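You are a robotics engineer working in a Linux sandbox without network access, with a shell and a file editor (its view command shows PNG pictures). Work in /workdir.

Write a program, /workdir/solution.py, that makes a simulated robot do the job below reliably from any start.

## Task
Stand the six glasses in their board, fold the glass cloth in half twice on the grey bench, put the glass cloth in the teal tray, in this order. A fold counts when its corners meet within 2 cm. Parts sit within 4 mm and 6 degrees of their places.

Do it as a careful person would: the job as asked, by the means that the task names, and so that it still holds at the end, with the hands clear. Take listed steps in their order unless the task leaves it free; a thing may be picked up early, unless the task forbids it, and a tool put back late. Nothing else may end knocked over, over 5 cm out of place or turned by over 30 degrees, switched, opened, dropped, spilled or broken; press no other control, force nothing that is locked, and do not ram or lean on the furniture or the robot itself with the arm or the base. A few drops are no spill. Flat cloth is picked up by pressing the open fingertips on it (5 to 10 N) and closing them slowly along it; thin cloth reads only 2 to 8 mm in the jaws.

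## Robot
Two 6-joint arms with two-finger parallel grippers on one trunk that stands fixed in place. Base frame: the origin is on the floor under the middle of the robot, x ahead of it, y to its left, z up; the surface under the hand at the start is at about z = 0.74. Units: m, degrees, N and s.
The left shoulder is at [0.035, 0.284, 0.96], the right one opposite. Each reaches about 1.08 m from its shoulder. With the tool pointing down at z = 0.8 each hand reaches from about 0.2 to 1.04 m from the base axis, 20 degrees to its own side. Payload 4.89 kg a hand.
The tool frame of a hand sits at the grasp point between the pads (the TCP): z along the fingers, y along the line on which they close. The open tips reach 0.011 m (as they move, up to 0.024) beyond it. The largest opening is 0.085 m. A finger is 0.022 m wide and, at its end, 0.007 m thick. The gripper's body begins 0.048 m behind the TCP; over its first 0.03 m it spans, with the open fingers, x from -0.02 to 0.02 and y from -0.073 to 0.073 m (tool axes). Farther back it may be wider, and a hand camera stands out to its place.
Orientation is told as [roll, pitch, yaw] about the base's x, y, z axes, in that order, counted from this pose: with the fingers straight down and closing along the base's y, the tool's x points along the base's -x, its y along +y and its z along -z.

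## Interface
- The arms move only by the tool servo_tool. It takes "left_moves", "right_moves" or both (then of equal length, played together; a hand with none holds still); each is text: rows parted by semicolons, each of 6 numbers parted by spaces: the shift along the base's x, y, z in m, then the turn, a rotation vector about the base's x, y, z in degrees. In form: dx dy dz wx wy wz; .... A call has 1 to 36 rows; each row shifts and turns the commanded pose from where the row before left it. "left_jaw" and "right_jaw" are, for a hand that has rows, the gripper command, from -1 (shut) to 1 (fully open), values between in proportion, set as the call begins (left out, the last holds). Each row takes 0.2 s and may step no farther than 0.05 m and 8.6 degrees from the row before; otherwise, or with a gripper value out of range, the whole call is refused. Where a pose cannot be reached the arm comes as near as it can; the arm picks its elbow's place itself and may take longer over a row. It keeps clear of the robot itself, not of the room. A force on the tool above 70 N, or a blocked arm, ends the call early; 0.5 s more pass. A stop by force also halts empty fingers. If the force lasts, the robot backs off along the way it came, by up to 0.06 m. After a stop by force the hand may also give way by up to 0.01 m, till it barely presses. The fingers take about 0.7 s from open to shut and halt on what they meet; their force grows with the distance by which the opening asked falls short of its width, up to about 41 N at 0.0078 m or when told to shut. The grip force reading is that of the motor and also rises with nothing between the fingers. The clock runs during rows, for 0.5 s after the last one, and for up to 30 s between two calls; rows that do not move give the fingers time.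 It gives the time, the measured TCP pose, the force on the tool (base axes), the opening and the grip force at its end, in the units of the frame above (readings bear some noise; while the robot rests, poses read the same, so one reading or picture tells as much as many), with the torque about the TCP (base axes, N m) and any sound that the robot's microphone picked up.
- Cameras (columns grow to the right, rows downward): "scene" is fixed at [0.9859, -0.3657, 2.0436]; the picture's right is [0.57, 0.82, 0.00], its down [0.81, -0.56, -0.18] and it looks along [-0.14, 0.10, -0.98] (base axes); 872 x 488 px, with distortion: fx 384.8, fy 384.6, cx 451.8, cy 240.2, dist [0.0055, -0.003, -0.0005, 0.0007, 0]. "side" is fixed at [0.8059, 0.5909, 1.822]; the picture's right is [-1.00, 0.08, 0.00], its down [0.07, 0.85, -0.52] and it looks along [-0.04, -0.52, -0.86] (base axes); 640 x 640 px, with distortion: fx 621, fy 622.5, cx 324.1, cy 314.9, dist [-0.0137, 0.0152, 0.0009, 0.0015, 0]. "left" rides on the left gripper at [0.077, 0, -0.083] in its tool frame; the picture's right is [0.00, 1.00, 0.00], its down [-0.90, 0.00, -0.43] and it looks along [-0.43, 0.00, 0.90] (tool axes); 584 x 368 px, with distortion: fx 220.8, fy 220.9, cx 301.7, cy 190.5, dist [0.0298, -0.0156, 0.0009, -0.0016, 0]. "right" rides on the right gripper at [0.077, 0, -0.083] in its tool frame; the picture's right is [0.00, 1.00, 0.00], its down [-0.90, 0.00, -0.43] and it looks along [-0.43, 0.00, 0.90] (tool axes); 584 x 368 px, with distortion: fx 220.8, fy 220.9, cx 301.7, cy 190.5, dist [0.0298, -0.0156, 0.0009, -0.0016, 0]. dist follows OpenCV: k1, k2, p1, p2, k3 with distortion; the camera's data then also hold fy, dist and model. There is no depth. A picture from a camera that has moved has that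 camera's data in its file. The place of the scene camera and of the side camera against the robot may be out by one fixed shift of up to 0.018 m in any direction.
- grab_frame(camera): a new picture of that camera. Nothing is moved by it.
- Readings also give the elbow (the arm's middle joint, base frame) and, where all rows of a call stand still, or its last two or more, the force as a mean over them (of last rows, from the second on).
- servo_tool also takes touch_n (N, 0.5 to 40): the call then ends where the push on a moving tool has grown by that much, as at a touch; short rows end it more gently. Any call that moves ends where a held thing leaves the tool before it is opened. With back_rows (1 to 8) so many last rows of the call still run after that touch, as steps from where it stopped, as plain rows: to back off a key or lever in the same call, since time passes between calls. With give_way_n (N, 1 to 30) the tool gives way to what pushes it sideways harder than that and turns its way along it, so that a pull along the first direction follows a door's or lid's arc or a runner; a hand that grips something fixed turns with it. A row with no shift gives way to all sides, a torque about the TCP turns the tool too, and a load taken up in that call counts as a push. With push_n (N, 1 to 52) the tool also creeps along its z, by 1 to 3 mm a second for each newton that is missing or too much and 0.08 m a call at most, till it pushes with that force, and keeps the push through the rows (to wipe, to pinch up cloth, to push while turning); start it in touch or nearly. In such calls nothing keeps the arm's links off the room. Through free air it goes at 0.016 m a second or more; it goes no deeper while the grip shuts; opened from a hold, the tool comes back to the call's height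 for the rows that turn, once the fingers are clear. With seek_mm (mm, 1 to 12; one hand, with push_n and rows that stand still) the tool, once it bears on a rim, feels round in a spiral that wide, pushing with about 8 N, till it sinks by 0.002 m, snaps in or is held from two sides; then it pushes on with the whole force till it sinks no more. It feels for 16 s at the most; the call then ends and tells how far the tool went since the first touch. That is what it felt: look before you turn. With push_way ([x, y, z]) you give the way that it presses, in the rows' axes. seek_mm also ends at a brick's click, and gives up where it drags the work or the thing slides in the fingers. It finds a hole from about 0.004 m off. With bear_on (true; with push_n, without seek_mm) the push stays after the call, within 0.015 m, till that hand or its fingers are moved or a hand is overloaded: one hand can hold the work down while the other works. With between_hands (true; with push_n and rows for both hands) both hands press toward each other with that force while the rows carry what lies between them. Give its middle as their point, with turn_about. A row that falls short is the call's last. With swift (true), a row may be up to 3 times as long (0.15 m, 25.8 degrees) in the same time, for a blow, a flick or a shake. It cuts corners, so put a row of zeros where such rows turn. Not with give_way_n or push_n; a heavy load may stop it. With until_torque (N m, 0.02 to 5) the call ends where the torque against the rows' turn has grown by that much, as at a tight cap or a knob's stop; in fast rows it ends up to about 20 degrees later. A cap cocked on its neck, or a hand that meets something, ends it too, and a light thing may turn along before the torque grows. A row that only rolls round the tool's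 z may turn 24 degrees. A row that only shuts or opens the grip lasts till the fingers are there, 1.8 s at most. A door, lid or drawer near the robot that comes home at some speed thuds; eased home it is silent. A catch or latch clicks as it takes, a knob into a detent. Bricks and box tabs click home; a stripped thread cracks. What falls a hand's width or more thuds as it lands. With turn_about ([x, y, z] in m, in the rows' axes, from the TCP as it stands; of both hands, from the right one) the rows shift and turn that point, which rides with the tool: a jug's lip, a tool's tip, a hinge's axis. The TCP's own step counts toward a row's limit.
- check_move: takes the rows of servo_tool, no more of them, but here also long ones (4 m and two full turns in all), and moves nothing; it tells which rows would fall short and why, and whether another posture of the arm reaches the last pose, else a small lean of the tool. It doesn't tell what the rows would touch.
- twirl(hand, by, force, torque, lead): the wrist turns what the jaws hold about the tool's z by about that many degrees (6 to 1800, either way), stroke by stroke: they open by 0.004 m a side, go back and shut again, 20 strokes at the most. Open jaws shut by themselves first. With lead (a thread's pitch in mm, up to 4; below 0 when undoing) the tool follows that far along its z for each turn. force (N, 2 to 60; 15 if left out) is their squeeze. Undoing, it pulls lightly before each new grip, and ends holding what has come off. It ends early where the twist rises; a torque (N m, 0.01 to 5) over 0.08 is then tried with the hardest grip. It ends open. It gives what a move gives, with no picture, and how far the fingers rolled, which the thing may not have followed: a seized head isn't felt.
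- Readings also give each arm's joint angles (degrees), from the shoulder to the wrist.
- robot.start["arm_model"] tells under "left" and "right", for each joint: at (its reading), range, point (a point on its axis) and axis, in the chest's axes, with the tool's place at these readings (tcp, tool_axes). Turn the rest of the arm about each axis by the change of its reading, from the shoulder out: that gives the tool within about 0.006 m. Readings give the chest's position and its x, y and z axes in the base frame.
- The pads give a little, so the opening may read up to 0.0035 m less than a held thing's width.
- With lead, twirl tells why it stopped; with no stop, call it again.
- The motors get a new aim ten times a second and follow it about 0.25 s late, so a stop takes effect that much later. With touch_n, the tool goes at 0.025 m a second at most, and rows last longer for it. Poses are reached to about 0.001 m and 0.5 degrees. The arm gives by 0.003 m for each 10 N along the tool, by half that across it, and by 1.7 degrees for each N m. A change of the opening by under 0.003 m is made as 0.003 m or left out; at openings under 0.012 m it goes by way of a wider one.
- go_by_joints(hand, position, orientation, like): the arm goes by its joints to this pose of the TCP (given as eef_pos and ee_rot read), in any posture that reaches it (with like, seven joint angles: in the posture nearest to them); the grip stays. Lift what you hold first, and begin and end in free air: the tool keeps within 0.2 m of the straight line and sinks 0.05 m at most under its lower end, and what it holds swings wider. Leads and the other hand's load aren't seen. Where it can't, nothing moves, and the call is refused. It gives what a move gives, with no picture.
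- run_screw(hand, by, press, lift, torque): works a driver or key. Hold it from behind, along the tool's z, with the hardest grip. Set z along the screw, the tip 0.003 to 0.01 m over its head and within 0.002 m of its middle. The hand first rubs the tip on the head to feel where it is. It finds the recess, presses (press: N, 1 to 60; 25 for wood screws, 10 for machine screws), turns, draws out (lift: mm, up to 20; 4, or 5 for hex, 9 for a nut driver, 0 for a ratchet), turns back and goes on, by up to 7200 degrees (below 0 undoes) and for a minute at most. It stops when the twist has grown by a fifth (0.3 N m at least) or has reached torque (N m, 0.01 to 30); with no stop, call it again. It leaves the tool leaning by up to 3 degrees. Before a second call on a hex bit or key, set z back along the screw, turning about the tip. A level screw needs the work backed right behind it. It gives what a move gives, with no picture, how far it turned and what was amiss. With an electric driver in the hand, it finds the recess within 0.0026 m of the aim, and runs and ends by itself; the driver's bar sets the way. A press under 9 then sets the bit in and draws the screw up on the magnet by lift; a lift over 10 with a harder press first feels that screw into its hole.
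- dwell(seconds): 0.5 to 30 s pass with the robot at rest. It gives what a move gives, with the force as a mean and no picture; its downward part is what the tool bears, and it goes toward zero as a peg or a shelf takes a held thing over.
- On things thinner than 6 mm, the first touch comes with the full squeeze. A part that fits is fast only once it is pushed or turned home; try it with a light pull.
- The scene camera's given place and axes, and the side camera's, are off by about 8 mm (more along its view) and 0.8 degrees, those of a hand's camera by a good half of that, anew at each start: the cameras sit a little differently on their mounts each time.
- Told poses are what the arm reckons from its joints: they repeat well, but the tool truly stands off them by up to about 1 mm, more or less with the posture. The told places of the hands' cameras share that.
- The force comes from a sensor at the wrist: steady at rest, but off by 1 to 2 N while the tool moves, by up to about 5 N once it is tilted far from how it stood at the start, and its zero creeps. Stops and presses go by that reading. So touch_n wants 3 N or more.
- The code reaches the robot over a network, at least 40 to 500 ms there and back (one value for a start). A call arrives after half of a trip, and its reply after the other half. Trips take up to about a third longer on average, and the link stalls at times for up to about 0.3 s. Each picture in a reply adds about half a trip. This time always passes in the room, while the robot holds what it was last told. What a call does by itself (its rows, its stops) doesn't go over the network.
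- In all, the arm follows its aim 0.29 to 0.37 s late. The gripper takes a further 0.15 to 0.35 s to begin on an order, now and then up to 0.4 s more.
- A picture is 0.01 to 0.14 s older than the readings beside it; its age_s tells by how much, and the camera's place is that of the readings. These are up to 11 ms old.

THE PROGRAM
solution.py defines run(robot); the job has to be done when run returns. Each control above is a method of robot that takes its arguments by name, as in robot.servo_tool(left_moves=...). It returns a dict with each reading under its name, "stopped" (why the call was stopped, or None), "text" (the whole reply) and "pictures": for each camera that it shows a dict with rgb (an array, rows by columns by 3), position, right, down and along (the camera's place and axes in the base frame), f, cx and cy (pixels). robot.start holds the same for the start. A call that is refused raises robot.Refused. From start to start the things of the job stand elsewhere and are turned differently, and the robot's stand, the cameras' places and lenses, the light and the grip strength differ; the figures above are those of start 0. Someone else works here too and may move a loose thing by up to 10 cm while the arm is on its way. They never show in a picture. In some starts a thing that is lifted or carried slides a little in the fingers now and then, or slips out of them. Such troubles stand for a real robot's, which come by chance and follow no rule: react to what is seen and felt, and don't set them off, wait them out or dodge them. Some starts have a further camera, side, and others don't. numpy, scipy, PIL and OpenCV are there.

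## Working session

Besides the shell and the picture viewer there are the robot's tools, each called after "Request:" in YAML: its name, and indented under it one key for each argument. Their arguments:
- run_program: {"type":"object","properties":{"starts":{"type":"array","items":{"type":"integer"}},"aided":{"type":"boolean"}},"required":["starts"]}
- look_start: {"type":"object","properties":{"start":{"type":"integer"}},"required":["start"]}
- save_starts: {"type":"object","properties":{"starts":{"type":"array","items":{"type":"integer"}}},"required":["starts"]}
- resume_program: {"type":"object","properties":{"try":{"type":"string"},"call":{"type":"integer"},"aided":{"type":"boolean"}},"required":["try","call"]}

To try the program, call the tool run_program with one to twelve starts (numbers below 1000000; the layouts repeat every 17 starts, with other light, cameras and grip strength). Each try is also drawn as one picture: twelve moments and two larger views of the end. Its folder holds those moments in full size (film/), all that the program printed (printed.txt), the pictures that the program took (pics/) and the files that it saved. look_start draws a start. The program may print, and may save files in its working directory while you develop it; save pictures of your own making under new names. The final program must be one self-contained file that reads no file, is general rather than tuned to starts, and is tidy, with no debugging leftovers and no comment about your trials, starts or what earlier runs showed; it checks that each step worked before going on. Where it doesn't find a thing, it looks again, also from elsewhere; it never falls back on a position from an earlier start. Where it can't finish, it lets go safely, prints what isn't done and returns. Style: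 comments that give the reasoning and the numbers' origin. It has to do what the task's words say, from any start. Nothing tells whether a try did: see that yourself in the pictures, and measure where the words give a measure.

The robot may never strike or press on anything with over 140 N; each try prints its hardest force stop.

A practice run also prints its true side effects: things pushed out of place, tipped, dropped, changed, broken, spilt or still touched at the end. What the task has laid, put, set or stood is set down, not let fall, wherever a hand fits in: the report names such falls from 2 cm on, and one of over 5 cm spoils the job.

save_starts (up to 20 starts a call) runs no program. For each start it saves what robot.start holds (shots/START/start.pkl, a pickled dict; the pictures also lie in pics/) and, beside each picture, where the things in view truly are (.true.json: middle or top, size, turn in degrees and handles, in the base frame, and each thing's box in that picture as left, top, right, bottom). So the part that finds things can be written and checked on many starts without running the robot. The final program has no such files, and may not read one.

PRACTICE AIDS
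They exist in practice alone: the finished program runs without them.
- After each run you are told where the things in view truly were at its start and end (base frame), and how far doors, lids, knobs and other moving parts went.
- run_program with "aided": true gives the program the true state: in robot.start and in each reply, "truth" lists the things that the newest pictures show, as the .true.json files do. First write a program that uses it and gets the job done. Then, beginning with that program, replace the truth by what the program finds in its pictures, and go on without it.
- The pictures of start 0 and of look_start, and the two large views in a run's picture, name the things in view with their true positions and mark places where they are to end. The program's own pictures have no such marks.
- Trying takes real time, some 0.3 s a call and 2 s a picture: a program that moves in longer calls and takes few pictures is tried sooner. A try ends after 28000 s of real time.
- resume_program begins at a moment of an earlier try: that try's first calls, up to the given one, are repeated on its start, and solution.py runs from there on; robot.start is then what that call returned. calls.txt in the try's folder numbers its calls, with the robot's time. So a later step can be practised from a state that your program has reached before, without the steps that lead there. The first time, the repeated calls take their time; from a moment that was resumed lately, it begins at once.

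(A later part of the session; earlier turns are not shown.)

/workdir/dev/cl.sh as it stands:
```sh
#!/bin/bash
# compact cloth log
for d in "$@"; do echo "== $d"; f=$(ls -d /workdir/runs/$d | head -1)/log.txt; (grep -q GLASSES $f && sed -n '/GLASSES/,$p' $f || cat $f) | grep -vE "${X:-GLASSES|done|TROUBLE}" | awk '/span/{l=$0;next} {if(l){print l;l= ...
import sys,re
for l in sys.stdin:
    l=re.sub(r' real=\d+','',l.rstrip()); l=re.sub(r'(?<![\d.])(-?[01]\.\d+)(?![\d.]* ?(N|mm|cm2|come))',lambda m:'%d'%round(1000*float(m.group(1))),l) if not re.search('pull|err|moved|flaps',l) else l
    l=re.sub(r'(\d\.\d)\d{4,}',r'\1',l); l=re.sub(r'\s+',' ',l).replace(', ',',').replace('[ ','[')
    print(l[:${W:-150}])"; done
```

```bash
cd /workdir; cat src/50_sheet.py
```

```text
# ---------------------------------------------------------------- the cloth's shape

def red_line(view, p):
    """The shift that brings a hand's fingertips at a pose sideways onto the nearest red line."""
    along = heading(p[5])
    shifts = np.arange(-CHECK / 2, CHECK / 2, 0.0005)[:, None] * across(along)
    points = (p[:3] + axes(p)[:, 2] * tip_reach(0.0))[:2] + shifts[:, None] + np.linspace(-0.022, 0.006, 15)[:, None] * along
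    pixels = view.project(at(points, TOP + 0.002))
    valid = view.sample(view.clear, pixels) > 0.99
    red = np.sum(valid * view.sample(view.red, pixels), axis=1) / np.maximum(valid.sum(1), 3)
    print("  aim %.1f" % (1000 * shifts[np.argmax(ndimage.gaussian_filter1d(red, 2.0))] @ across(along)), end="")  # DEV
    return shifts[np.argmax(ndimage.gaussian_filter1d(red, 2.0))]


class Sheet:
    """The cloth as it lies, seen from above. `along` is its long way, `deep` its short way."""

    def __init__(self, bench, views, around, height=0.003):
        self.views, self.z = views, TOP + height
        self.grid = grid = Grid(np.asarray(around) - 0.36, np.asarray(around) + 0.36, 0.0015)
        likeness, seen = bench.cloth_map(views, grid, self.z)
        self.mask = largest_patch(ndimage.binary_opening(ndimage.gaussian_filter(likeness, 1.0) > 0.5))
        self.area = self.mask.sum() * grid.cell ** 2
        if self.area < 0.004:
            raise Mishap("the cloth is not where it was expected")
        self.inside = grid.depth(self.mask)
        self.whole = seen[(self.inside < 0) & (self.inside > -0.006)].mean() > 0.95
        contours = cv2.findContours(self.mask.astype(np.uint8), cv2.RETR_EXTERNAL, cv2.CHAIN_APPROX_NONE)[0]
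        self.outline = max(contours, key=len)[:, 0, ::-1] * grid.cell + grid.low
        middle, size, turn = cv2.minAreaRect((self.outline * 1000).astype(np.float32))
        self.middle, self.length = np.array(middle) / 1000, max(size) / 1000
        self.deep = heading(wrap(turn + 90 * (size[0] > size[1]), 180.0))       # away from the robot
        self.along = across(self.deep)

    def reach(self, starts, way):
        """How far it is from points to the outline in a direction; 0 for points that are off the cloth."""
        steps = np.arange(0.0, 0.5, 0.0005)
        depths = self.grid.read(self.inside, np.asarray(starts)[..., None, :] + steps[:, None] * way, -1.0)
        return steps[np.argmax(depths < 0, axis=-1)]

    def sides(self, way, marks, middle=None):
        """Where the outline lies before and behind the middle in a direction, at marks across that direction."""
        starts = (self.middle if middle is None else middle) + np.asarray(marks)[:, None] * across(way)
        return -self.reach(starts, -way), self.reach(starts, way)

    def farthest(self, way):
        return self.outline[np.argmax(self.outline @ way)]

    def near(self, point, radius):
        return self.grid.xy[self.mask & (np.linalg.norm(self.grid.xy - point, axis=2) < radius)]

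    def angle_at(self, tip, radius):
        return 360.0 * len(self.near(tip, radius)) * self.grid.cell ** 2 / (math.pi * radius ** 2)

    def hold_at(self, tip):
        """The place nearest to a corner that has room for both fingertips (25 mm), and the bearings of its hems."""
        inward = unit(self.near(tip, 0.06).mean(0) - tip)
        spots = tip + np.arange(0.026, 0.052, 0.001)[:, None] * inward
        spot = spots[np.argmax(np.minimum(self.grid.read(self.inside, spots), 0.025))]
        return spot, [bearing(inward) - 45, bearing(inward) + 45]

    def corners(self):
        """Tips of the outline with how far each is from a right angle (degrees), the best first."""
        def angles(count):
            before, after = (np.roll(self.outline, k, axis=0) - self.outline for k in (count, -count))
            inward = self.grid.read(self.inside, self.outline + (before + after) / 3) > 0
            cosine = np.sum(before * after, 1) / np.maximum(np.linalg.norm(before, axis=1) * np.linalg.norm(after, axis=1), 1e-9)
            return np.where(inward, np.degrees(np.arccos(np.clip(cosine, -1, 1))), 180.0)

        # Judged by arms of 2.5 and 5 cm; blur rounds the short ones.
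        sharpness = (angles(15) + angles(30)) / 2
        found = []
        while sharpness.min() < 170 and len(found) < 8:
            tip = self.outline[np.argmin(sharpness)]
            k = np.argmin(sharpness)
            found.append(((abs(angles(15)[k] - 95) + abs(angles(30)[k] - 90)) / 2, tip))
            sharpness[np.linalg.norm(self.outline - tip, axis=1) < 0.05] = 180.0
        return sorted(found, key=lambda f: f[0])

    def long_edge(self):
        """The corners of a long edge of a cloth that lies more than half open, or None; the best comes first.

        A pleat may kink the edge by 4 cm, and a corner that a hand has left is seldom quite square.
        """
        tips = [(miss, tip) for miss, tip in self.corners() if miss < 35] if self.area > 0.53 * LONG * SHORT else []
        edges = []
        for (miss, a), (other_miss, b) in itertools.combinations(tips, 2):
            off_outline = np.abs(self.grid.read(self.inside, np.linspace(a, b, 30))).max()
            if miss < 20 and abs(norm(a - b) - LONG) < 0.03 and off_outline < 0.045 and abs(unit(a - b)[1]) > 0.5:
                # The edge nearer to the robot has trailed, so its corners are the less likely to be turned over.
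                edges.append((miss + other_miss + 100 * (a[0] + b[0]), a, b))
        return min(edges, key=lambda edge: edge[0])[1:] if edges else None

    def top_flap(self):
        """The long edge of the upper flap of a cloth that lies folded on its diagonal, or None.

        The flaps are two right triangles, which overlap in the middle. Their red lines run 22 degrees apart,
        and the lines seen in the overlap are those of the upper one.
        """
        ends = [self.farthest(np.array([0.0, side])) for side in (1.0, -1.0)]
        along, middle = unit(ends[0] - ends[1]), (ends[0] + ends[1]) / 2
        trailing = across(along)
        edges = []
        for side, far_end in zip((1.0, -1.0), ends[::-1]):
            half = self.outline[side * (self.outline - middle) @ along > 0.02]
            edges.append((half[np.argmax(half @ (trailing + 0.3 * side * along))], far_end))
        notch = (edges[0][0] + edges[1][0]) / 2 - 0.085 * trailing
        overlap = self.grid.fill(np.array([notch, middle + 0.16 * along + 0.03 * trailing, middle - 0.16 * along + 0.03 * trailing]))
        red = self.grid.mosaic(self.views, lambda v: v.red, self.z)[0]
        slope = ndimage.gaussian_filter(red, 1.3, order=(1, 0)) + 1j * ndimage.gaussian_filter(red, 1.3, order=(0, 1))
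        # Four times the angle makes both sets of lines of a flap point the same way.
        lines = np.sum((slope ** 4 / (np.abs(slope) ** 2 + 1e-12))[overlap & (self.inside > 0.01)])
        agreement = [math.cos(np.angle(lines) - 4 * math.radians(bearing(tip - end))) for tip, end in edges]
        tip, end = edges[int(np.argmax(agreement))]
        print("  flaps", np.round(edges, 3).tolist(), np.round(agreement, 2), "%.3f" % norm(tip - end), self.angle_at(tip, 0.05))  # DEV
        return (tip, end) if LONG - 0.07 < norm(tip - end) < LONG + 0.03 else None

    def middle_line(self):
        """If the cloth lies open: a point of its long middle line 3 cm inside each end. Else None.

        They are measured from the near edge, which trailed and so lies clean; the far one may be turned over.
        """
        marks = np.linspace(-0.19, 0.19, 20)
        near, far = self.sides(self.deep, marks)
        slope, offset = np.polyfit(marks, near, 1)
        deep = unit(self.deep - slope * self.along)
        line = self.middle + offset * self.deep + SHORT / 2 * deep
        right, left = self.sides(across(deep), np.linspace(-0.03, 0.13, 9), line)
        crooked = np.abs(near - offset - slope * marks).max()
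        print("  flat? crooked %.3f depth %.3f..%.3f width" % (crooked, (far - near).min(), (far - near).max()), (left - right).round(3))  # DEV
        if crooked > 0.011 or (far - near).min() < 0.22 or np.abs(left - right - LONG).max() > 0.016:
            return None
        spots = [line + (ends[1:3].mean() - 0.03 * side) * across(deep) for ends, side in ((left, 1), (right, -1))]
        return [spot + (SHORT / 2 + self.sides(deep, np.linspace(-0.012, 0.012, 7), spot)[0].mean()) * deep for spot in spots]

    def misfit(self, length, width):
        """How far the layers of a fold stand out beyond each other, going by its outline."""
        near, far = self.sides(self.deep, np.linspace(-0.5, 0.5, 15) * (length - 0.04))
        right, left = self.sides(self.along, np.linspace(-0.5, 0.5, 9) * (width - 0.04))
        # Blur and the cloth's thickness make a perfect fold look 4 mm wider and 9 mm longer.
        over = [left - right - length - 0.009, far - near - width - 0.004]
        print("  oversize", (1000 * over[0]).round(), (1000 * over[1]).round())  # DEV
        return max(max(side.max(), -np.median(side)) for side in over)

    def centre(self):
        """The middle of a strip, from its ends and sides."""
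        return (self.middle + np.mean(self.sides(self.along, np.linspace(-0.03, 0.03, 9))) * self.along
                + np.mean(self.sides(self.deep, np.linspace(-0.05, 0.05, 9))) * self.deep)
```

```bash
cd /workdir; export X='GLASSES|done|TROUBLE|moved\?|lines|flaps|flat\?|STOP|tray|close|pin \[|Not done|Stopped|hole|spot|stock|rectangle|taut|drawn|lane|\] tail|line err|centre err|pitches|span|corner \[|pinch w35 (left|right) [0-9.]+ mm [0-9.]+ N$'; W=150 bash dev/cl.sh 053_start75 053_start78 053_start79 053_start81 053_start82 | sed -E 's/found \[\[.*\]\] open/found open/; s/true \[[^]]*\] //g; s/np.float64//g'
```

```text
== 053_start75
[129 t=211] found open 250 top 800
 tail [732 -152] 91 length 151
[148 t=252] found open 190 top 799
 tail [648 -160 ] 100 length 218
[168 t=298] found open 230 top 794
 tail [527 -78] 97 length 364
[208 t=379] found open 550 top 775
 pinch w35 left 2.2 mm 9.7 N right 3.2 mm 8.4 N
[230 t=423] found open 890 top 761
 aim 5.0 aim -9.5 pinch w35 left 2.5 mm 8.4 N right 2.5 mm 8.2 N
[239 t=437] hung gaps [11 5 3]@[655 -266] [17 1 5]@[624 168] open 120 top 922
[248 t=455] found gaps [0 -1 2]@[491 -199] [0 0 3]@[493 238] open 510 top 750
 oversize [-6. -5. -4. -2. -2. -2. -1. -1. 1.] [4. 6. 4. 3. 2. 3. 3. 1. -0. 1. 1. 1. -0. 1. 1.]
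 aim 2.5 aim -4.5 pinch w45 right 4.7 mm 8.1 N moved [20 19 -15 -16] left 7.2 mm 8.0 N moved [15 16 
[259 t=477] hung x[-2 2 0 -1] y[-10 -2 3 9] z[2 -2 -2 3] 3D 19 2D 19 at [489 22 771] open 60 top 992
[269 t=505] found x[9 -2 -2 -4] y[-8 2 3 5] z[-2 -2 0 4] 3D 19 2D 18 at [487 -12 743] open 260 top 756
 oversize [4. 4. 4. 2. 3. 3. 2. 4. 4.] [15. 15. 12. 10. 10. 10. 7. 6. 6. 6. 4. 3. 4. 4. 3.]
 retaken [(3.2,(-700)),(4.3,(500))]
[280 t=519] retaken x[8 -2 -2 -4] y[-9 2 3 4] z[-2 -2 0 4] 3D 19 2D 18 at [484 -12 743] open 250 top 759
[282 t=523] hung x[9 3 -3 -10] y[-2 2 4 -2] z[0 -2 -2 5] 3D 20 2D 19 at [574 -8 766] open 50 top 986
[291 t=546] found x[4 -1 0 -2] y[-2 3 -1 1] z[-2 -2 0 4] 3D 9 2D 7 at [481 -10 743] open 250 top 755
 oversize [4. 4. 2. 2. 2. 4. 5. 6. 4.] [4. 4. 4. 4. 6. 4. 4. 6. 4. 6. 4. 4. 6. 6. 6.]
 retaken [(4.7,(-100))]
[304 t=565] retaken x[4 -1 0 -2] y[-2 3 -1 1] z[-2 -2 0 4] 3D 9 2D 7 at [479 -10 743] open 240 top 759
[307 t=576] laid x[3 0 -1 -1] y[-4 2 0 1] z[-3 -2 -1 4] 3D 9 2D 7 at [631 -442 748] open 250 top 766
[312 t=584] found x[3 0 -1 -1] y[-4 2 0 1] z[-3 -2 -1 4] 3D 9 2D 7 at [631 -442 748] open 260 top 759
 oversize [1. 1. 1. -1. -0. -0. 1. 1. 2.] [0. -0. 2. 1. 3. 3. 1. 2. 2. 1. 1. 1. -0. 1. 1.]

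== 053_start78
[121 t=210] found open 260 top 801
 tail [550 -256] 105 length 330
 pinch w41 left 2.3 mm 8.3 N
[169 t=305] found open 450 top 772
 pinch w35 left 2.3 mm 7.0 N right 3.0 mm 8.6 N
[191 t=349] found open 670 top 769
 tail [528 -235] 110 length 360
 pinch w41 left 2.7 mm 7.0 N
[236 t=446] found open 610 top 771
 pinch w35 left 4.6 mm 6.8 N right 8.4 mm 8.8 N
[259 t=494] found open 680 top 767
 pinch w35 left 2.7 mm 8.7 N right 10.3 mm 8.0 N
[281 t=540] found open 840 top 770
 pinch w35 left 1.9 mm 7.6 N right 3.4 mm 8.4 N
[302 t=581] found open 810 top 767
 tail [531 -292] 106 length 335
[339 t=664] found open 560 top 767
 pinch w35 left 2.3 mm 7.3 N right 2.7 mm 8.8 N
[361 t=707] found open 920 top 763
 pinch w35 left 2.3 mm 18.2 N right 1.9 mm 8.0 N
[382 t=752] found open 970 top 761
 aim 5.0 aim -8.5 pinch w35 left 1.9 mm 8.4 N right 1.9 mm 7.2 N
[391 t=766] hung gaps [15 13 1]@[646 -133] [17 7 1]@[651 298] open 120 top 923
[400 t=785] found gaps [5 -7 2]@[503 -254] [-3 -10 0]@[496 178] open 510 top 757
 oversize [-1. -4. -2. -2. -2. 1. 1. 2. 4.] [-0. -4. -0. -0. 0. -0. 1. 1. -0. 1. -0. -2. -2. -0. -0.]
 aim -1.5 aim -2.0 pinch w45 right 2.7 mm 7.2 N moved [18 23 -22 -21] left 4.6 mm 8.2 N moved [22 21
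 pinch w42 right 4.9 mm 8.1 N moved [5 0]
[417 t=821] hung x[-7 3 1 2] y[-12 2 2 8] z[5 -2 -4 2] 3D 22 2D 22 at [502 -38 771] open 60 top 990
[427 t=849] found x[10 -4 -5 0] y[-3 14 -6 -6] z[-1 1 -1 1] 3D 21 2D 21 at [480 -160 742] open 260 top 761
 oversize [0. 2. 2. 3. 3. 2. 2. 3. 2.] [-1. 2. 3. 6. 5. 6. 5. 6. 6. 7. 6. 8. 8. 8. 8.]
 retaken [(3.0,(1700))]
[440 t=869] retaken x[10 -4 -4 0] y[-3 13 -6 -5] z[-1 1 -1 1] 3D 21 2D 21 at [477 -159 742] open 250 top 764
[443 t=881] laid x[-1 -8 -4 13] y[2 8 -6 -5] z[-1 2 0 0] 3D 25 2D 25 at [549 -634 746] open 250 top 782
[448 t=890] found x[-1 -8 -4 12] y[2 8 -6 -5] z[-1 2 0 0] 3D 24 2D 24 at [549 -634 746] open 260 top 767
 oversize [-2. -2. -2. -2. -2. 1. 1. -2. -2.] [8. 8. 7. 6. 5. 4. 3. 3. 2. 2. 0. -0. 0. -4. -6.]
== 053_start79
[167 t=317] found open 240 top 800
 tail [664 -118] 90 length 314
[186 t=365] found open 280 top 784
 tail [607 -202] 93 length 345
[228 t=456] found open 550 top 770
 pinch w35 left 2.4 mm 7.2 N right 1.9 mm 8.8 N
[248 t=501] found open 870 top 764
 aim 4.0 aim -7.5 pinch w35 left 1.9 mm 8.7 N right 2.4 mm 7.6 N
[257 t=516] hung gaps [15 11 2]@[703 -83] [21 4 5]@[699 350 ] open 110 top 923
[266 t=535] found gaps [-1 -6 1]@[596 -156] [1 -4 5]@[594 280 ] open 510 top 749
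 oversize [-4. -4. -4. -2. -4. -2. -1. 1. 2.] [3. 2. 1. 1. 2. 1. -0. -0. -0. 1. 1. -0. -0. -0. 1.]
 aim -0.5 aim -2.0 pinch w45 right 5.3 mm 8.4 N moved [23 24 -18 -18] left 4.1 mm 7.9 N moved [18 18
[276 t=554] hung x[-8 7 2 0] y[-13 -1 1 13] z[3 2 -7 2] 3D 27 2D 27 at [592 69 773] open 60 top 989
[286 t=584] found x[5 0 -2 -2] y[-6 5 -1 1] z[-5 -3 2 5] 3D 14 2D 12 at [597 -81 746] open 260 top 761
 oversize [-1. -1. 2. 1. 1. 1. 2. 3. 3.] [9. 7. 6. 6. 4. 6. 3. 4. 4. 4. 3. 3. 4. 3. 2.]
 retaken [(4.3,(700))]
[299 t=604] retaken x[5 0 -3 -2] y[-6 5 -1 1] z[-5 -3 2 5] 3D 14 2D 12 at [597 -81 746] open 250 top 766
[302 t=616] laid x[2 1 -3 0] y[-5 5 1 0] z[-5 -4 4 6] 3D 12 2D 10 at [624 -430 750 ] open 250 top 772
[307 t=626] found x[2 0 -3 0] y[-5 5 1 0] z[-5 -4 3 6] 3D 12 2D 10 at [624 -430 750 ] open 260 top 768
 oversize [1. -1. 1. -2. -1. -2. -2. -3. -3.] [-3. -2. -0. -0. 0. 0. 0. 1. -1. -0. 1. 2. 2. 4. 4.]

== 053_start81
[121 t=223] found open 260 top 799
 tail [574 -186] 104 length 281
[141 t=276] found gaps [2 0 9]@[862 -275] [45 -30 0]@[619 -220 ] open 330 top 787
 tail [470 -155] 101 length 389
 pinch w41 left 3.5 mm 7.8 N
[187 t=381] found open 570 top 764
 pinch w35 left 3.1 mm 8.6 N right 2.0 mm 6.8 N
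[210 t=434] found open 830 top 760
 aim 0 aim -3.0 pinch w35 left 2.3 mm 9.1 N right 2.0 mm 7.0 N
[219 t=455] hung gaps [7 -5 2]@[678 214] [-16 -3 1]@[641 -204] open 120 top 919
[228 t=475] found gaps [3 4 0]@[496 198] [3 -2 5]@[491 -237] open 510 top 751
 oversize [-5. -7. -4. -5. -2. -2. 2. 1. 2.] [4. 4. 4. 3. 3. 1. 3. 3. 1. -0. -0. 1. -0. 1. 1.]
 aim -6.0 aim 1.0 pinch w45 right 3.5 mm 8.1 N moved [25 28 -20 -20] left 3.1 mm 9.4 N moved [20 20 
 pinch w42 right 3.5 mm 7.1 N moved [2 -3]
 pinch w42 left 2.0 mm 7.2 N moved [3 2]
 pinch w48 right 4.3 mm 7.4 N moved [10 13 -17 -16]
 pinch w48 left 3.5 mm 8.0 N moved [2 1 -4 -3]
 pinch w36 left 2.7 mm 8.8 N moved [1 1]
 pinch w42 left 7.0 mm 8.8 N moved [0 1]
[281 t=586] hung x[3 28 -37 7] y[6 6 -6 -6] z[11 -3 17 -24] 3D 69 2D 66 at [494 -24 779] open 70 top 994
[291 t=616] found x[11 -3 12 -20] y[0 21 -23 3] z[4 1 -3 -3] 3D 47 2D 46 at [491 4 744] open 280 top 767
 oversize [-1. 2. 8. 11. 14. 14. 16. 17. 15.] [3. 6. 9. 9. 11. 13. 13. 15. 17. 18. 18. 20. 22. 22. 18.]
 tail [948 -191] 90 length 116
[312 t=668] partly x[-7 10 29 -33] y[0 16 -23 8] z[0 13 -6 -6] 3D 69 2D 69 at [786 -208 747] open 130 top 815
[315 t=671] found x[-7 10 29 -33] y[0 16 -23 8] z[0 13 -6 -6] 3D 69 2D 69 at [786 -208 747] open 130 top 815
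 tail [668 -117] 113 length 223
[335 t=719] partly [[670,-122,756],[809,-283,745],[912,-320,765],[696,-192,741]] open 260 top 785
[338 t=722] found open 260 top 785
 tail [506 -134] 102 length 360
[379 t=815] found open 390 top 773
[388 t=825] found open 390 top 773
 tail [532 -80] 99 length 359
[430 t=916] found open 570 top 771
 pinch w35 left 2.7 mm 7.5 N right 2.0 mm 9.6 N
[455 t=971] found open 880 top 757
== 053_start82
[142 t=260] found open 250 top 797
 tail [651 -157] 78 length 307
[161 t=304] found open 300 top 790
 tail [590 -245] 141 length 322
[203 t=397] found open 580 top 763
 pinch w35 left 3.7 mm 9.1 N right 2.8 mm 6.5 N
[225 t=443] found open 760 top 760
 pinch w35 left 1.9 mm 8.3 N right 2.5 mm 7.7 N
[249 t=492] found open 960 top 770
 aim 5.0 aim -6.5 pinch w35 left 2.5 mm 6.4 N right 1.9 mm 7.4 N
[258 t=509] hung gaps [24 -8 3]@[643 251] [33 -8 4]@[642 -173] open 140 top 920
[267 t=528] found gaps [-1 5 6]@[541 185] [3 12 15]@[547 -240 ] open 500 top 757
 oversize [-5. -5. -4. -4. -1. -1. -1. 1. 2.] [4. 4. 3. 3. 3. 4. 4. 3. -0. -2. -0. -2. -0. -0. -2.]
 aim -1.0 aim 1.5 pinch w45 right 4.7 mm 8.0 N moved [21 22 -21 -24] left 6.5 mm 7.8 N moved [21 24 
[277 t=550] hung x[-11 5 6 0] y[14 3 -2 -16] z[6 -2 -13 9] 3D 32 2D 32 at [534 -36 777] open 60 top 991
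[287 t=579] found x[14 -17 -7 12] y[-38 29 21 -14] z[-1 1 3 -3] 3D 74 2D 74 at [522 -114 744] open 300 top 762
 oversize [8. 11. 16. 24. 26. 26. 27. 2. 1.] [8. 9. 12. 13. 13. 16. 16. 19. 20. 23. 27. 31. 34. 39. 34.]
 tail [791 -190] 104 length 185
[308 t=625] partly gaps [-2 -18 28]@[877 -364] [-31 -53 8]@[804 -189] open 180 top 802
[311 t=628] found gaps [-2 -18 28]@[877 -364] [-31 -53 8]@[804 -189] open 180 top 802
 tail [596 -239] 126 length 318
[352 t=720] found open 530 top 770
[361 t=729] found open 530 top 770
 tail [536 -284] 98 length 365
[404 t=823] found open 430 top 763
 pinch w35 left 2.5 mm 8.1 N right 2.5 mm 9.0 N
[425 t=864] found open 730 top 771
 tail [537 -197] 100 length 387
[465 t=954] found open 610 top 754
 pinch w35 left 3.1 mm 8.1 N right 2.5 mm 7.2 N
[488 t=1002] found open 900 top 768
```

```bash
cd /workdir; cat src/10_core.py; cat dev/lay.py; cat dev/lib.py
```

```text
import itertools
import math

import cv2
import numpy as np
from scipy import ndimage
from scipy.optimize import least_squares
from scipy.spatial.transform import Rotation

HANDS = ("left", "right")
SIDE = {"left": 1.0, "right": -1.0}
OTHER = {"left": "right", "right": "left"}

# From the robot's description.
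TOP = 0.74                                  # the bench top
OPEN = 0.085                                # the largest opening
TOOL_DOWN = np.diag([-1.0, 1.0, -1.0])      # the tool's axes with the fingers straight down
CAMERA = np.array([0.077, 0.0, -0.083])     # a hand's camera in the tool's axes

# The things of the job, as measured.
BENCH = (0.68, 1.18)
BOARD = (0.196, 0.132, 0.02)
HOLE_PITCH, HOLE_DEPTH = 0.064, 0.014
GLASS_HEIGHT, RIM_RADIUS, FOOT_RADIUS = 0.06, 0.02275, 0.017
TRAY = (0.30, 0.23, 0.025)
TRAY_FLOOR = TOP + 0.004
LONG, SHORT = 0.432, 0.294                  # the cloth's sides
CHECK = 0.049                               # the pitch of its red lines; one lies on each middle line


class Trouble(Exception):
    """A step that cannot be done; the text says why."""


class Mishap(Exception):
    """A step that went wrong and can be tried anew."""


# ---------------------------------------------------------------- geometry

def norm(v):
    return float(np.linalg.norm(v))


def unit(v):
    v = np.asarray(v, float)
    return v / max(norm(v), 1e-9)


def heading(degrees):
    return np.array([math.cos(math.radians(degrees)), math.sin(math.radians(degrees))])


def bearing(v):
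    return math.degrees(math.atan2(v[1], v[0]))


def across(v):
    return np.array([-v[1], v[0]])


def wrap(degrees, period=360.0):
    return (degrees + period / 2) % period - period / 2


def nearest_turn(degrees, near, period=360.0):
    return near + wrap(degrees - near, period)


def at(xy, z):
    """Points of the plane (one or many) lifted to height z."""
    xy = np.asarray(xy, float)[..., :2]
    return np.concatenate([xy, np.broadcast_to(np.asarray(z, float), xy.shape[:-1])[..., None]], -1)


def rectangle(place, size):
    """Corners, counter-clockwise, of a rectangle at (x, y, bearing of its first side)."""
    signs = np.array([(1, 1), (-1, 1), (-1, -1), (1, -1)]) * np.array(size[:2]) / 2
    along = heading(place[2])
    return np.asarray(place[:2]) + signs[:, :1] * along + signs[:, 1:] * across(along)


# A hand's pose is six numbers: the TCP, the lean (the way in which the fingers swing out of the
# vertical, as long as its angle in degrees) and the yaw. The yaw is not wrapped, so it tells which way
# round to turn. The jaws close across heading(yaw), and the camera sits on the side of -heading(yaw).

def pose(xy, z, yaw=0.0, lean=(0.0, 0.0)):
    return np.array([xy[0], xy[1], z, lean[0], lean[1], yaw], float)


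def swing(lean):
    """The rotation that swings a downward axis out by a lean."""
    return Rotation.from_rotvec([lean[1], -lean[0], 0.0], degrees=True)


def turn_of(p):
    return swing(p[3:5]) * Rotation.from_euler("z", p[5], degrees=True)


def axes(p):
    """The tool's axes (columns) at a pose."""
    return turn_of(p).as_matrix() @ TOOL_DOWN


def shifted(p, xy=(0.0, 0.0), up=0.0):
    return p + np.array([xy[0], xy[1], up, 0, 0, 0])


def raised(p, up):
    return shifted(p, up=up)


def pitch_of(p):
    """How far the fingers swing away from the camera's side."""
    return float(p[3:5] @ heading(p[5]))


def placed(point, in_tool, yaw, lean):
    """The pose that brings a point of the tool to a point of the room."""
    p = pose(point, point[2], yaw, lean)
    p[:3] -= axes(p) @ np.asarray(in_tool, float)
    return p


def tip_reach(opening):
    """How far the fingertips stand beyond the TCP: they swing forward as they close (measured by touch)."""
    return float(np.interp(opening, [0, 0.02, 0.043, 0.066, OPEN], [0.024, 0.0236, 0.0217, 0.017, 0.011]))


def finger_boxes(opening):
    """Both fingers as boxes (ranges of x, y, z) in the tool's axes; the links are judged from pictures."""
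    half, end = opening / 2, tip_reach(opening)
    finger = [((-0.011, 0.011), (half - 0.001, half + 0.008), (end - 0.015, end)),
              ((-0.012, 0.012), (half - 0.001, half + 0.013), (end - 0.038, end - 0.015)),
              ((-0.016, 0.016), (half - 0.001, half + 0.024), (end - 0.055, end - 0.038)),
              ((-0.020, 0.020), (half - 0.003, half + 0.034), (end - 0.075, end - 0.055))]
    return finger + [(x, (-y[1], -y[0]), z) for x, y, z in finger]


# ---------------------------------------------------------------- the arms

class Linkage:
    """Reach of one arm in the posture that it starts in, from the link lengths in arm_model."""

    def __init__(self, hand, start):
        model = start["arm_model"][hand]
        points = np.array(model["point"]) + start["chest position"]
        self.side = SIDE[hand]
        self.base = points[0]
        lift_axis = np.array(model["axis"][1])
        upper = points[3] - points[1]
        self.span = norm(upper - lift_axis * (upper @ lift_axis)) + norm(points[4] - points[3])
        self.offset = abs((points[5] - self.base) @ lift_axis)
        to_tcp = np.array(model["tcp"]) + start["chest position"] - points[5]
        self.tool = abs(to_tcp @ np.array(model["axis"][6]))
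        self.knuckle = math.sqrt(to_tcp @ to_tcp - self.tool ** 2)

    def outward(self, xy):
        return unit(np.asarray(xy)[:2] - self.base[:2])

    def reaches(self, p, spare=0.01):
        """True if the elbow stays a little bent, the last joint within 170 of its 175 degrees, and the
        wrist (0.06 m thick from its middle) above the glasses."""
        z = axes(p)[:, 2]
        wrist = p[:3] - self.tool * z
        out = (wrist - self.base)[:2]
        turn = bearing(out) + self.side * math.degrees(math.asin(min(1.0, self.offset / norm(out))))
        normal = at(across(heading(turn)), 0.0)
        joint = wrist - self.knuckle * unit(np.cross(z, normal)) + self.side * self.offset * normal
        return norm(joint - self.base) <= self.span - spare and abs(p[5] - turn) <= 170.0 and joint[2] >= TOP + 0.13

    def eased(self, point, in_tool, yaw, lean=(0.0, 0.0), most=50):
        """Like placed, with the fingers swung outward as far as it takes to reach; None if that fails."""
        for degrees in range(0, most + 1, 2):
            p = placed(point, in_tool, yaw, np.asarray(lean) + degrees * self.outward(point))
            if self.reaches(p, 0.015):
                return p
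        return None


class Arms:
    """Moves both hands along way points and keeps the newest readings."""

    def __init__(self, robot):
        self.robot = robot
        self.reading = robot.start
        self.linkage = {h: Linkage(h, robot.start) for h in HANDS}
        self.aim = {h: np.zeros(6) for h in HANDS}
        self.resync()

    def measured(self, hand):
        turn = Rotation.from_euler("xyz", self.reading[hand + "_ee_rot"], degrees=True)
        down = turn.apply([0.0, 0.0, -1.0])
        lean = unit(down[:2]) * math.degrees(math.atan2(norm(down[:2]), -down[2]))
        yaw = bearing((swing(lean).inv() * turn).apply([1.0, 0.0, 0.0]))
        place = self.reading[hand + "_eef_pos"]
        return pose(place, place[2], nearest_turn(yaw, self.aim[hand][5]), lean)

    def width(self, hand):
        return self.reading[hand + "_grip_width"]

    def force(self, hand):
        return np.array(self.reading.get(hand + "_mean force", self.reading[hand + "_contact_force"]))

    def resync(self, hands=HANDS):
        """Takes the resting pose in free air as the commanded one, so that errors do not add up."""
        for h in hands:
            self.aim[h] = self.measured(h)

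    def go(self, ways, speed=0.23, opening=None, wait=0, ramp=1, **options):
        """Moves the hands through their way points together; returns why it was stopped, or None.

        ways maps a hand to one pose or a list of poses (lists of equal length). speed is in m/s,
        opening (m, by hand) is set as the move begins, wait adds so many rows at rest, and the speed
        builds up and dies down over ramp rows, which keeps what is carried from swinging.
        """
        tracks = {h: np.vstack([self.aim[h], np.reshape(w, (-1, 6))]) for h, w in ways.items()}
        # A row lasts 0.2 s and may hold 0.05 m and 8.6 degrees; 7 leaves room for turns about two axes.
        legs = np.max([np.maximum(np.linalg.norm(np.diff(t[:, :3], axis=0), axis=1) / (0.2 * speed),
                                  np.linalg.norm(np.diff(t[:, 3:], axis=0), axis=1) / 7.0)
                       for t in tracks.values()], axis=0)
        knots = np.concatenate([[0.0], np.cumsum(legs + 1e-9)])
        pace = np.ones(0)
        while pace.sum() < knots[-1] - 1e-6:
            row = np.arange(1, len(pace) + 2)
            pace = np.minimum(1.0, np.minimum(row, row[::-1]) / (ramp + 1))
        marks = np.concatenate([[0.0], np.cumsum(pace) / max(pace.sum(), 1e-9) * knots[-1],
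                                [knots[-1]] * (wait if len(pace) else max(wait, 1))])
        poses = {h: np.stack([np.interp(marks, knots, t[:, k]) for k in range(6)], 1) for h, t in tracks.items()}
        jaws = {h + "_jaw": float(np.clip(2 * w / OPEN - 1, -1, 1)) for h, w in (opening or {}).items()}
        for first in range(0, len(marks) - 1, 36):
            part = {h: p[first:first + 37] for h, p in poses.items()}
            rows = {h + "_moves": self.rows(p) for h, p in part.items()}
            try:
                self.reading = self.robot.servo_tool(**rows, **jaws, **options)
            except self.robot.Refused as refusal:
                raise Mishap("a move was refused: %s" % refusal) from None
            stopped = self.reading["stopped"] or ("out of reach" in self.reading["text"] and "an arm fell short") or None
            for h, p in part.items():
                self.aim[h] = p[-1].copy()
                if stopped or "push_n" in options:
                    # The robot has put the commanded pose where the tool got to, less the arm's give
                    # of 0.3 mm for each newton.
                    self.aim[h][:3] = self.measured(h)[:3]
                    self.aim[h][2] -= 0.0003 * max(0.0, self.force(h)[2])
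                    if stopped and np.ptp(p[:, 3:], axis=0).max() > 0.1:
                        self.aim[h][5] = self.yaw_after_stop(h, p)
                        self.aim[h][3:] = self.measured(h)[3:]
            if stopped:
                return stopped
            jaws = {}
        return None

    def yaw_after_stop(self, hand, poses):
        """The yaw of the row that a stopped hand got to, which tells the whole turns in its reading."""
        now = self.measured(hand)
        return min(poses[:, 5], key=lambda yaw: abs(wrap(yaw - now[5])))

    @staticmethod
    def rows(poses):
        steps = [np.r_[b[:3] - a[:3], (turn_of(b) * turn_of(a).inv()).as_rotvec(degrees=True)]
                 for a, b in zip(poses, poses[1:])]
        return ";".join(" ".join("%.6f" % v for v in step) for step in steps)

    def grip(self, opening, wait=4, **options):
        """Sets the opening of the hands named, at rest."""
        return self.go({h: self.aim[h] for h in opening}, opening=opening, wait=wait, **options)

    def travel(self, goals, opening=None, clear=TOP + 0.12):
        """Takes empty hands to poses: first up to the height that clears everything, last down."""
        if not goals:
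            return

        def lifted(hand, p):
            higher = self.linkage[hand].eased(at(p, clear), (0, 0, 0), p[5], p[3:5]) if p[2] < clear else None
            return p if higher is None else higher

        ways = {h: [lifted(h, self.aim[h]), lifted(h, p), p] for h, p in goals.items()}
        stopped = self.go(ways, opening=opening, wait=1)
        self.resync(goals)
        if stopped:
            raise Mishap("an arm was stopped on its way: " + stopped)

    def park(self, hands=HANDS):
        """Draws the hands back to their own sides, short of the bench and out of the other's way."""
        self.travel({h: pose((0.40, 0.42 * SIDE[h]), TOP + 0.30) for h in hands})
import sys; sys.path.insert(0,'/workdir/dev')
from lib import *
import json,glob
def layout(s):
    T={}
    for f in glob.glob('/workdir/shots/%d/pics/*.true.json'%s):
        d=json.load(open(f))
        for t in (d if isinstance(d,list) else d['things']): T[t['name']]=t
    B=Bench(None,None); b=T['tasting board']; t=T['linen tray']; g=T['grey bench']['top']
    B.board=np.array([*b['centre'][:2],b['yaw']]); B.tray=np.array([*t['top'][:2],t['yaw']+90]); B.edge=g[0]-0.34; B.left=g[1]+0.59
    return B
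if __name__=='__main__':
  ims=[]
  for s in range(17):
    B=layout(s); C=Cloth(None,None,B)
    print(s,'edge %.2f'%B.edge,'W',np.round(C.lane(0.261,0.28),3),'flat',np.round(C.lane(0.216,0.3),3),'tail',np.round(C.lane(0.1,0.33),3))
    R=C.room()>0; im=np.dstack([R*200]*3).astype(np.uint8)[35:240,10:400]; im=np.ascontiguousarray(im[::-1,::-1]); cv2.putText(im,str(s),(5,20),0,0.6,(0,255,255),2); ims.append(im)
  ims+=[ims[0]*0]*3
  cv2.imwrite('/workdir/pics/m.png',np.vstack([np.hstack(ims[i:i+4]) for i in range(0,20,4)]))
import glob,json,pickle,os,sys
_src=''.join(open(f).read() for f in sorted(glob.glob('/workdir/src/[0-8]*.py')))
open('/tmp/allsrc.py','w').write(_src); exec(compile(_src,'/tmp/allsrc.py','exec'))
np.set_printoptions(precision=4,suppress=True,linewidth=160)
def loadpic(f):
    p=json.load(open(f[:-4]+'.json')); p['rgb']=cv2.imread(f)[...,::-1].copy(); return p
def looks(run,mount=True,only=None):
    """views of a run, as the program saw them"""
    d=glob.glob('/workdir/runs/'+run)[0]; out=[]
    F={h:[f for f in sorted(glob.glob(d+'/pics/*_%s.png'%h),key=lambda x:int(os.path.basename(x).split('_')[0])) if '/000_' not in f] for h in HANDS}
    J=[json.loads(l) for l in open(d+'/looks.jsonl')]
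    for h in HANDS:
        P=np.array([json.load(open(f[:-4]+'.json'))['position'] for f in F[h]]); k=0
        for j in [j for j in J if j['hand']==h]:
            t=np.array(j['tool']); c=t[:3]+axes(t)@CAMERA
            while k<len(P)-1 and norm(P[k]-c)>0.014: k+=1
            j['file']=F[h][k]; k=min(k+1,len(P)-1)
    for j in J:
        if only is not None and j['n'] not in only: continue
        f=j['file']
        v=View(j['hand'],loadpic(f),np.array(j['tool']),j['opening'])
        if mount: v.set_mount(np.array(j['mount']))
        v.develop(np.array(j['grey'],np.float32)); v.j=j; v.file=f; v.n=j['n']; out.append(v)
    return out
def truth(s):
    T={}; G=[]
    for c in ('scene','side','left','right'):
        for t in json.load(open(f'/workdir/shots/{s%17}/pics/000_{c}.true.json'))['things']:
            if t['name']=='tasting glass':
                if t['centre'] not in G: G.append(t['centre'])
            else: T[t['name']]=t
    T['glasses']=np.array(G); return T
def save(f,img): cv2.imwrite('/workdir/pics/'+f,np.clip(img,0,255).astype(np.uint8)[...,::-1] if img.ndim==3 else np.clip(img,0,255).astype(np.uint8))
def tile(ims,cols):
    ims=[np.dstack([i]*3) if i.ndim==2 else i for i in ims]
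    H=max(i.shape[0] for i in ims); W=max(i.shape[1] for i in ims); rows=(len(ims)+cols-1)//cols
    M=np.zeros((rows*H,cols*W,3),np.float32)
    for k,i in enumerate(ims): M[k//cols*H:k//cols*H+i.shape[0],k%cols*W:k%cols*W+i.shape[1]]=i
    return M
```

```bash
cd /workdir; cat dev/cdev.py; cat dev/state.py; cat dev/b.sh; cat src/90_run.py; ls dev
```

```text
def spread_of(C): return 1000*max(norm(C[i]-C[j]) for i in range(4) for j in range(i))
def _dev(self,tag,cam='scene',line=None,centre=None):
    r=self.arms.robot
    if tag not in ('found','partly','line','centre'): r.grab_frame(camera=cam)
    c=r.T['glass cloth']; C=np.array(c['own_corners']); extra={k:v for k,v in c.items() if k not in('name','centre','corners','own_corners','lies_open','top_z','box')}
    if spread_of(C)<80:
        D=np.round((C-C.mean(0))*1000).astype(int); txt='x%s y%s z%s 3D %.0f 2D %.0f at %s'%(D[:,0],D[:,1],D[:,2],spread_of(C),spread_of(C[:,:2]),C.mean(0).round(3))
    elif norm(C[0]-C[3])<0.05 or norm(C[0]-C[1])<0.05:
        k=[(0,3),(1,2)] if norm(C[0]-C[3])<0.05 else [(0,1),(3,2)]
        txt='gaps '+' '.join(str(np.round(1000*(C[a]-C[b])*np.sign(C[a,2]-C[b,2]+1e-9)).astype(int))+'@'+str(C[a,:2]) for a,b in k)
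    else: txt=str(C.tolist())
    if line is not None:
        near=C[np.argsort(C[:,0])[:2],:2]; near=near[np.argsort(-near[:,1])]; a=unit(near[0]-near[1]); d=-across(a)
        txt='err across/along '+' '.join(str(np.round(1000*np.array([(p-n)@d-SHORT/2,abs((p-n)@a)-0.03]),1)) for p,n in zip(line,near))
    if centre is not None:
        k=np.argsort(C[:,1]); a=unit(C[k[2:],:2].mean(0)-C[k[:2],:2].mean(0)); txt='err along %.1f across %.1f'%(1000*(centre-C[:,:2].mean(0))@a,1000*(centre-C[:,:2].mean(0))@-across(a)-73.5)
    print('[%d t=%.0f real=%.0f] %s'%(r.n,r.t,time.time()-r.t0,tag),txt,'open',c['lies_open'],'top',c['top_z'],extra or '')
Cloth.dev=_dev
def setup(robot):
    """survey, or the state of the run that is resumed"""
    robot=Spy(robot); A=Arms(robot); E=Eyes(A); B=Bench(A,E)
    if robot.t<1: B.survey(); print(B.edge,B.left,robot.t); return robot,A,E,B,False
    robot.grab_frame(camera='scene'); t=robot.T['linen tray']['top']
    s=min(STATE.values(),key=lambda s:norm(np.array(s['tray'][:2])-t[:2]))
    E.mount={h:np.array(m) for h,m in s['mount'].items()}; E.grey={h:np.array(m,np.float32) for h,m in s['grey'].items()}
    B.board,B.tray,B.edge,B.left=np.array(s['board']),np.array(s['tray']),s['edge'],s['left']
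    return robot,A,E,B,True
def _true(self,cam='scene'):
    r=self.arms.robot; r.grab_frame(camera=cam); return np.array(r.T['glass cloth']['own_corners'])
def _before(self,poses): self._c0=np.array(self.arms.robot.T['glass cloth']['own_corners'])
def _after(self,poses,opening,on_line):
    A=self.arms; txt=''
    if on_line: c=_true(self)
    for h,p in poses.items():
        txt+=' %s %.1f mm %.1f N'%(h,1000*A.width(h),A.force(h)[2])
        if on_line:
            n=across(heading(p[5])); o=(c[:,:2]-A.measured(h)[:2])@n; m=(c-self._c0)[:,:2]@n
            k=np.argsort(np.linalg.norm(c[:,:2]-p[:2],axis=1))[:2] if opening<0.044 else np.arange(4)
            k=sorted(k,key=lambda i:(o[i]>0,c[i,2]))
            txt+=' true %s moved %s'%(np.round(1000*o[k]).astype(int),np.round(1000*m[k]).astype(int))
    print('  pinch w%.0f'%(1000*opening)+txt)
def _close(self):
    r=self.arms.robot; C=np.array(r.T['glass cloth']['own_corners']); self.eyes.look_at('right',C.mean(0),0.17,None); print('  close',r.n)
Cloth.dev_before,Cloth.dev_after,Cloth.dev_close=_before,_after,_close
_find=Cloth.find
def _bounded(self):
    r=self.arms.robot; self.t0=getattr(self,'t0',r.t); s=_find(self)
    if r.t-self.t0>BOUND+150*self.folds: raise Trouble('out of dev time')
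    return s
Cloth.find=_bounded
BOUND=750
STATE={'040_start4': {'mount': {'left': [-0.0003581273354466503, -0.00047593608336193963, -0.0026022611144497112, -0.012038907591521373, 0.000246433884564145, 0.0028616630744563837], 'right': [-0.001, 0.0063, 0.0043, -0.0032, -0.0073, 0.0122]}, 'grey': {'left': [0.9592448472976685, 0.9968949556350708, 1.044254183769226], 'right': [0.9358566999435425, 1.0030256509780884, 1.062463641166687]}, 'board': [0.838, 0.305, -98.0], 'tray': [0.811, -0.4415, 17.3835], 'edge': 0.5382997262565279, 'left': 0.5417649529368592}, '040_start12': {'mount': {'left': [0.0012628830692384587, -0.004459082287348521, -0.005663205825612009, -0.009333671208369584, -0.01065845450086355, -0.004874844501059191], 'right': [0.0023, 0.0032, -0.0062, -0.0026, 0.0171, -0.0001]}, 'grey': {'left': [0.9958840012550354, 0.97919762134552, 1.0254429578781128], 'right': [0.9720441699028015, 0.9967716336250305, 1.0317034721374512]}, 'board': [0.809, 0.263, -27.0], 'tray': [0.7427, -0.516, 20.6728], 'edge': 0.44216296882012274, 'left': 0.44126201940993737}, '040_start15': {'mount': {'left': [-0.0005523731962127536, -0.00042470708962289377, -0.0028998589608303497, -0.00984998668792294, 0.0006710437787742457, 0.006122201747944838], 'right': [0.0012, -0.0026, -0.0124, -0.0054, 0.0094, -0.0002]}, 'grey': {'left': [0.9679707288742065, 0.993008017539978, 1.039980173110962], 'right': [0.9609078168869019, 0.986428439617157, 1.05550217628479]}, 'board': [1.043, 0.325, -11.0], 'tray': [0.8384, -0.2749, -7.0086], 'edge': 0.5879550819228954, 'left': 0.6429955710670193}, '041_start1': {'mount': {'left': [-0.0014091366549496187, -0.005213852955254602, -0.002615623951763316, -0.00041668516757290203, 0.0018161781470934753, 0.0010232867364827671], 'right': [0.002, 0.0041, 0.0052, 0.002, 0.0115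, 0.0087]}, 'grey': {'left': [1.01594078540802, 0.9880834817886353, 0.9973665475845337], 'right': [1.0138065814971924, 0.9730085134506226, 1.014369249343872]}, 'board': [0.835, 0.023, -95.0], 'tray': [0.7442, -0.4686, 1.3684], 'edge': 0.44236955933838723, 'left': 0.4402884730656936}, '041_start2': {'mount': {'left': [0.0041315419406509875, 0.0022022963503433384, -0.00026914227367505077, 0.006699301924239105, -0.0005791302705874278, 0.007354992514122383], 'right': [-0.001, -0.0023, -0.0059, 0.0004, 0.0054, 0.0062]}, 'grey': {'left': [1.0312343835830688, 0.9880837798118591, 0.9812921285629272], 'right': [0.9905672669410706, 1.0007166862487793, 1.010347604751587]}, 'board': [0.833, 0.341, 157.0], 'tray': [0.7139, -0.3151, -23.0515], 'edge': 0.44221154696454174, 'left': 0.6419830493048333}, '041_start3': {'mount': {'left': [-0.0002884384583917975, -0.0025751440569535874, -0.006503398583419951, 0.0010359342876420706, -0.0025546895250279705, 0.001457205002131151], 'right': [0.0055, 0.0001, -0.0065, -0.0018, -0.0002, 0.0109]}, 'grey': {'left': [0.979084312915802, 0.9846903085708618, 1.0373477935791016], 'right': [0.9962242841720581, 0.9763379096984863, 1.0297523736953735]}, 'board': [0.917, 0.388, 165.0], 'tray': [0.8532, -0.3695, 20.912], 'edge': 0.5373354775949766, 'left': 0.5421263917901826}, '041_start7': {'mount': {'left': [0.0023809680809919295, -0.0007738154338399432, 0.001150646165064658, -0.011095396790653278, 0.006974364526044941, -0.0034510355366554448], 'right': [0.0002, -0.0042, -0.0128, 0.0041, 0.012, -0.0023]}, 'grey': {'left': [1.019950032234192, 0.9857898950576782, 0.9944049715995789], 'right': [1.0432453155517578, 0.9708970785140991, 0.9873437881469727]}, 'board': [0.876, 0.242, 19.0], 'tray': [0.758, -0.4013, -10.9637], 'edge': 0.4375952883068233, 'left': 0.5909644308205094},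 '039_start10': {'mount': {'left': [8.185723777966519e-05, -0.002168248748176801, -0.0027766888783554555, -0.00032764535789075533, 0.003988753103115329, 0.00448260507107558], 'right': [-0.0068, 0.0054, -0.0108, -0.0012, 0.0105, 0.0063]}, 'grey': {'left': [1.0310070514678955, 0.9860014915466309, 0.9847216606140137], 'right': [1.055160403251648, 0.9816991090774536, 0.9630255699157715]}, 'board': [0.842, 0.12, -93.0], 'tray': [0.642, -0.5471, 9.3677], 'edge': 0.44226171060579333, 'left': 0.44119513891712125}}
#!/bin/bash
cd /workdir; bash dev/build.sh src/90_run.py dev/quiet.py dev/aid.py dev/state.py dev/cdev.py ${1:-dev/x.py}


# ---------------------------------------------------------------- the job

def run(robot):
    arms = Arms(robot)
    eyes = Eyes(arms)
    bench = Bench(arms, eyes)
    glasses, cloth = Glasses(arms, eyes, bench), Cloth(arms, eyes, bench)
    to_do = [("find the bench, the board and the tray", bench.survey),
             ("stand the six glasses in the board", glasses.stand_all),
             ("fold the cloth twice and lay it in the tray", cloth.fold_and_put_away),
             ("see that the glasses still stand in the board", glasses.stand_all)]
    try:
        while to_do:
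            to_do[0][1]()
            to_do.pop(0)
            arms.park()
    except Exception as trouble:        # whatever it was, nothing may be left in the hands
        print("Stopped: %s" % trouble)
        for release in (glasses.put_down, cloth.set_down, arms.park):
            try:
                release()
            except (Trouble, Mishap) as further:
                print("Could not withdraw: %s" % further)
    print("Not done: " + "; ".join(name for name, _ in to_do) if to_do else "The job is done.")
aid.py
b.sh
base0.py
build.sh
cdev.py
cl.py
cl.sh
dist.py
e1.py
ed.py
lay.py
lib.py
mkstate.py
mock.py
mock2.py
mont.py
mt.py
ps.py
ps2.py
qg.py
quiet.py
show.py
state.py
t1.py
t2.py
t_cl.py
t_lay.py
t_room.py
t_tray.py
v1.py
v2.py
x.py
x_chk.py
x_clear.py
x_f2.py
x_glass.py
```

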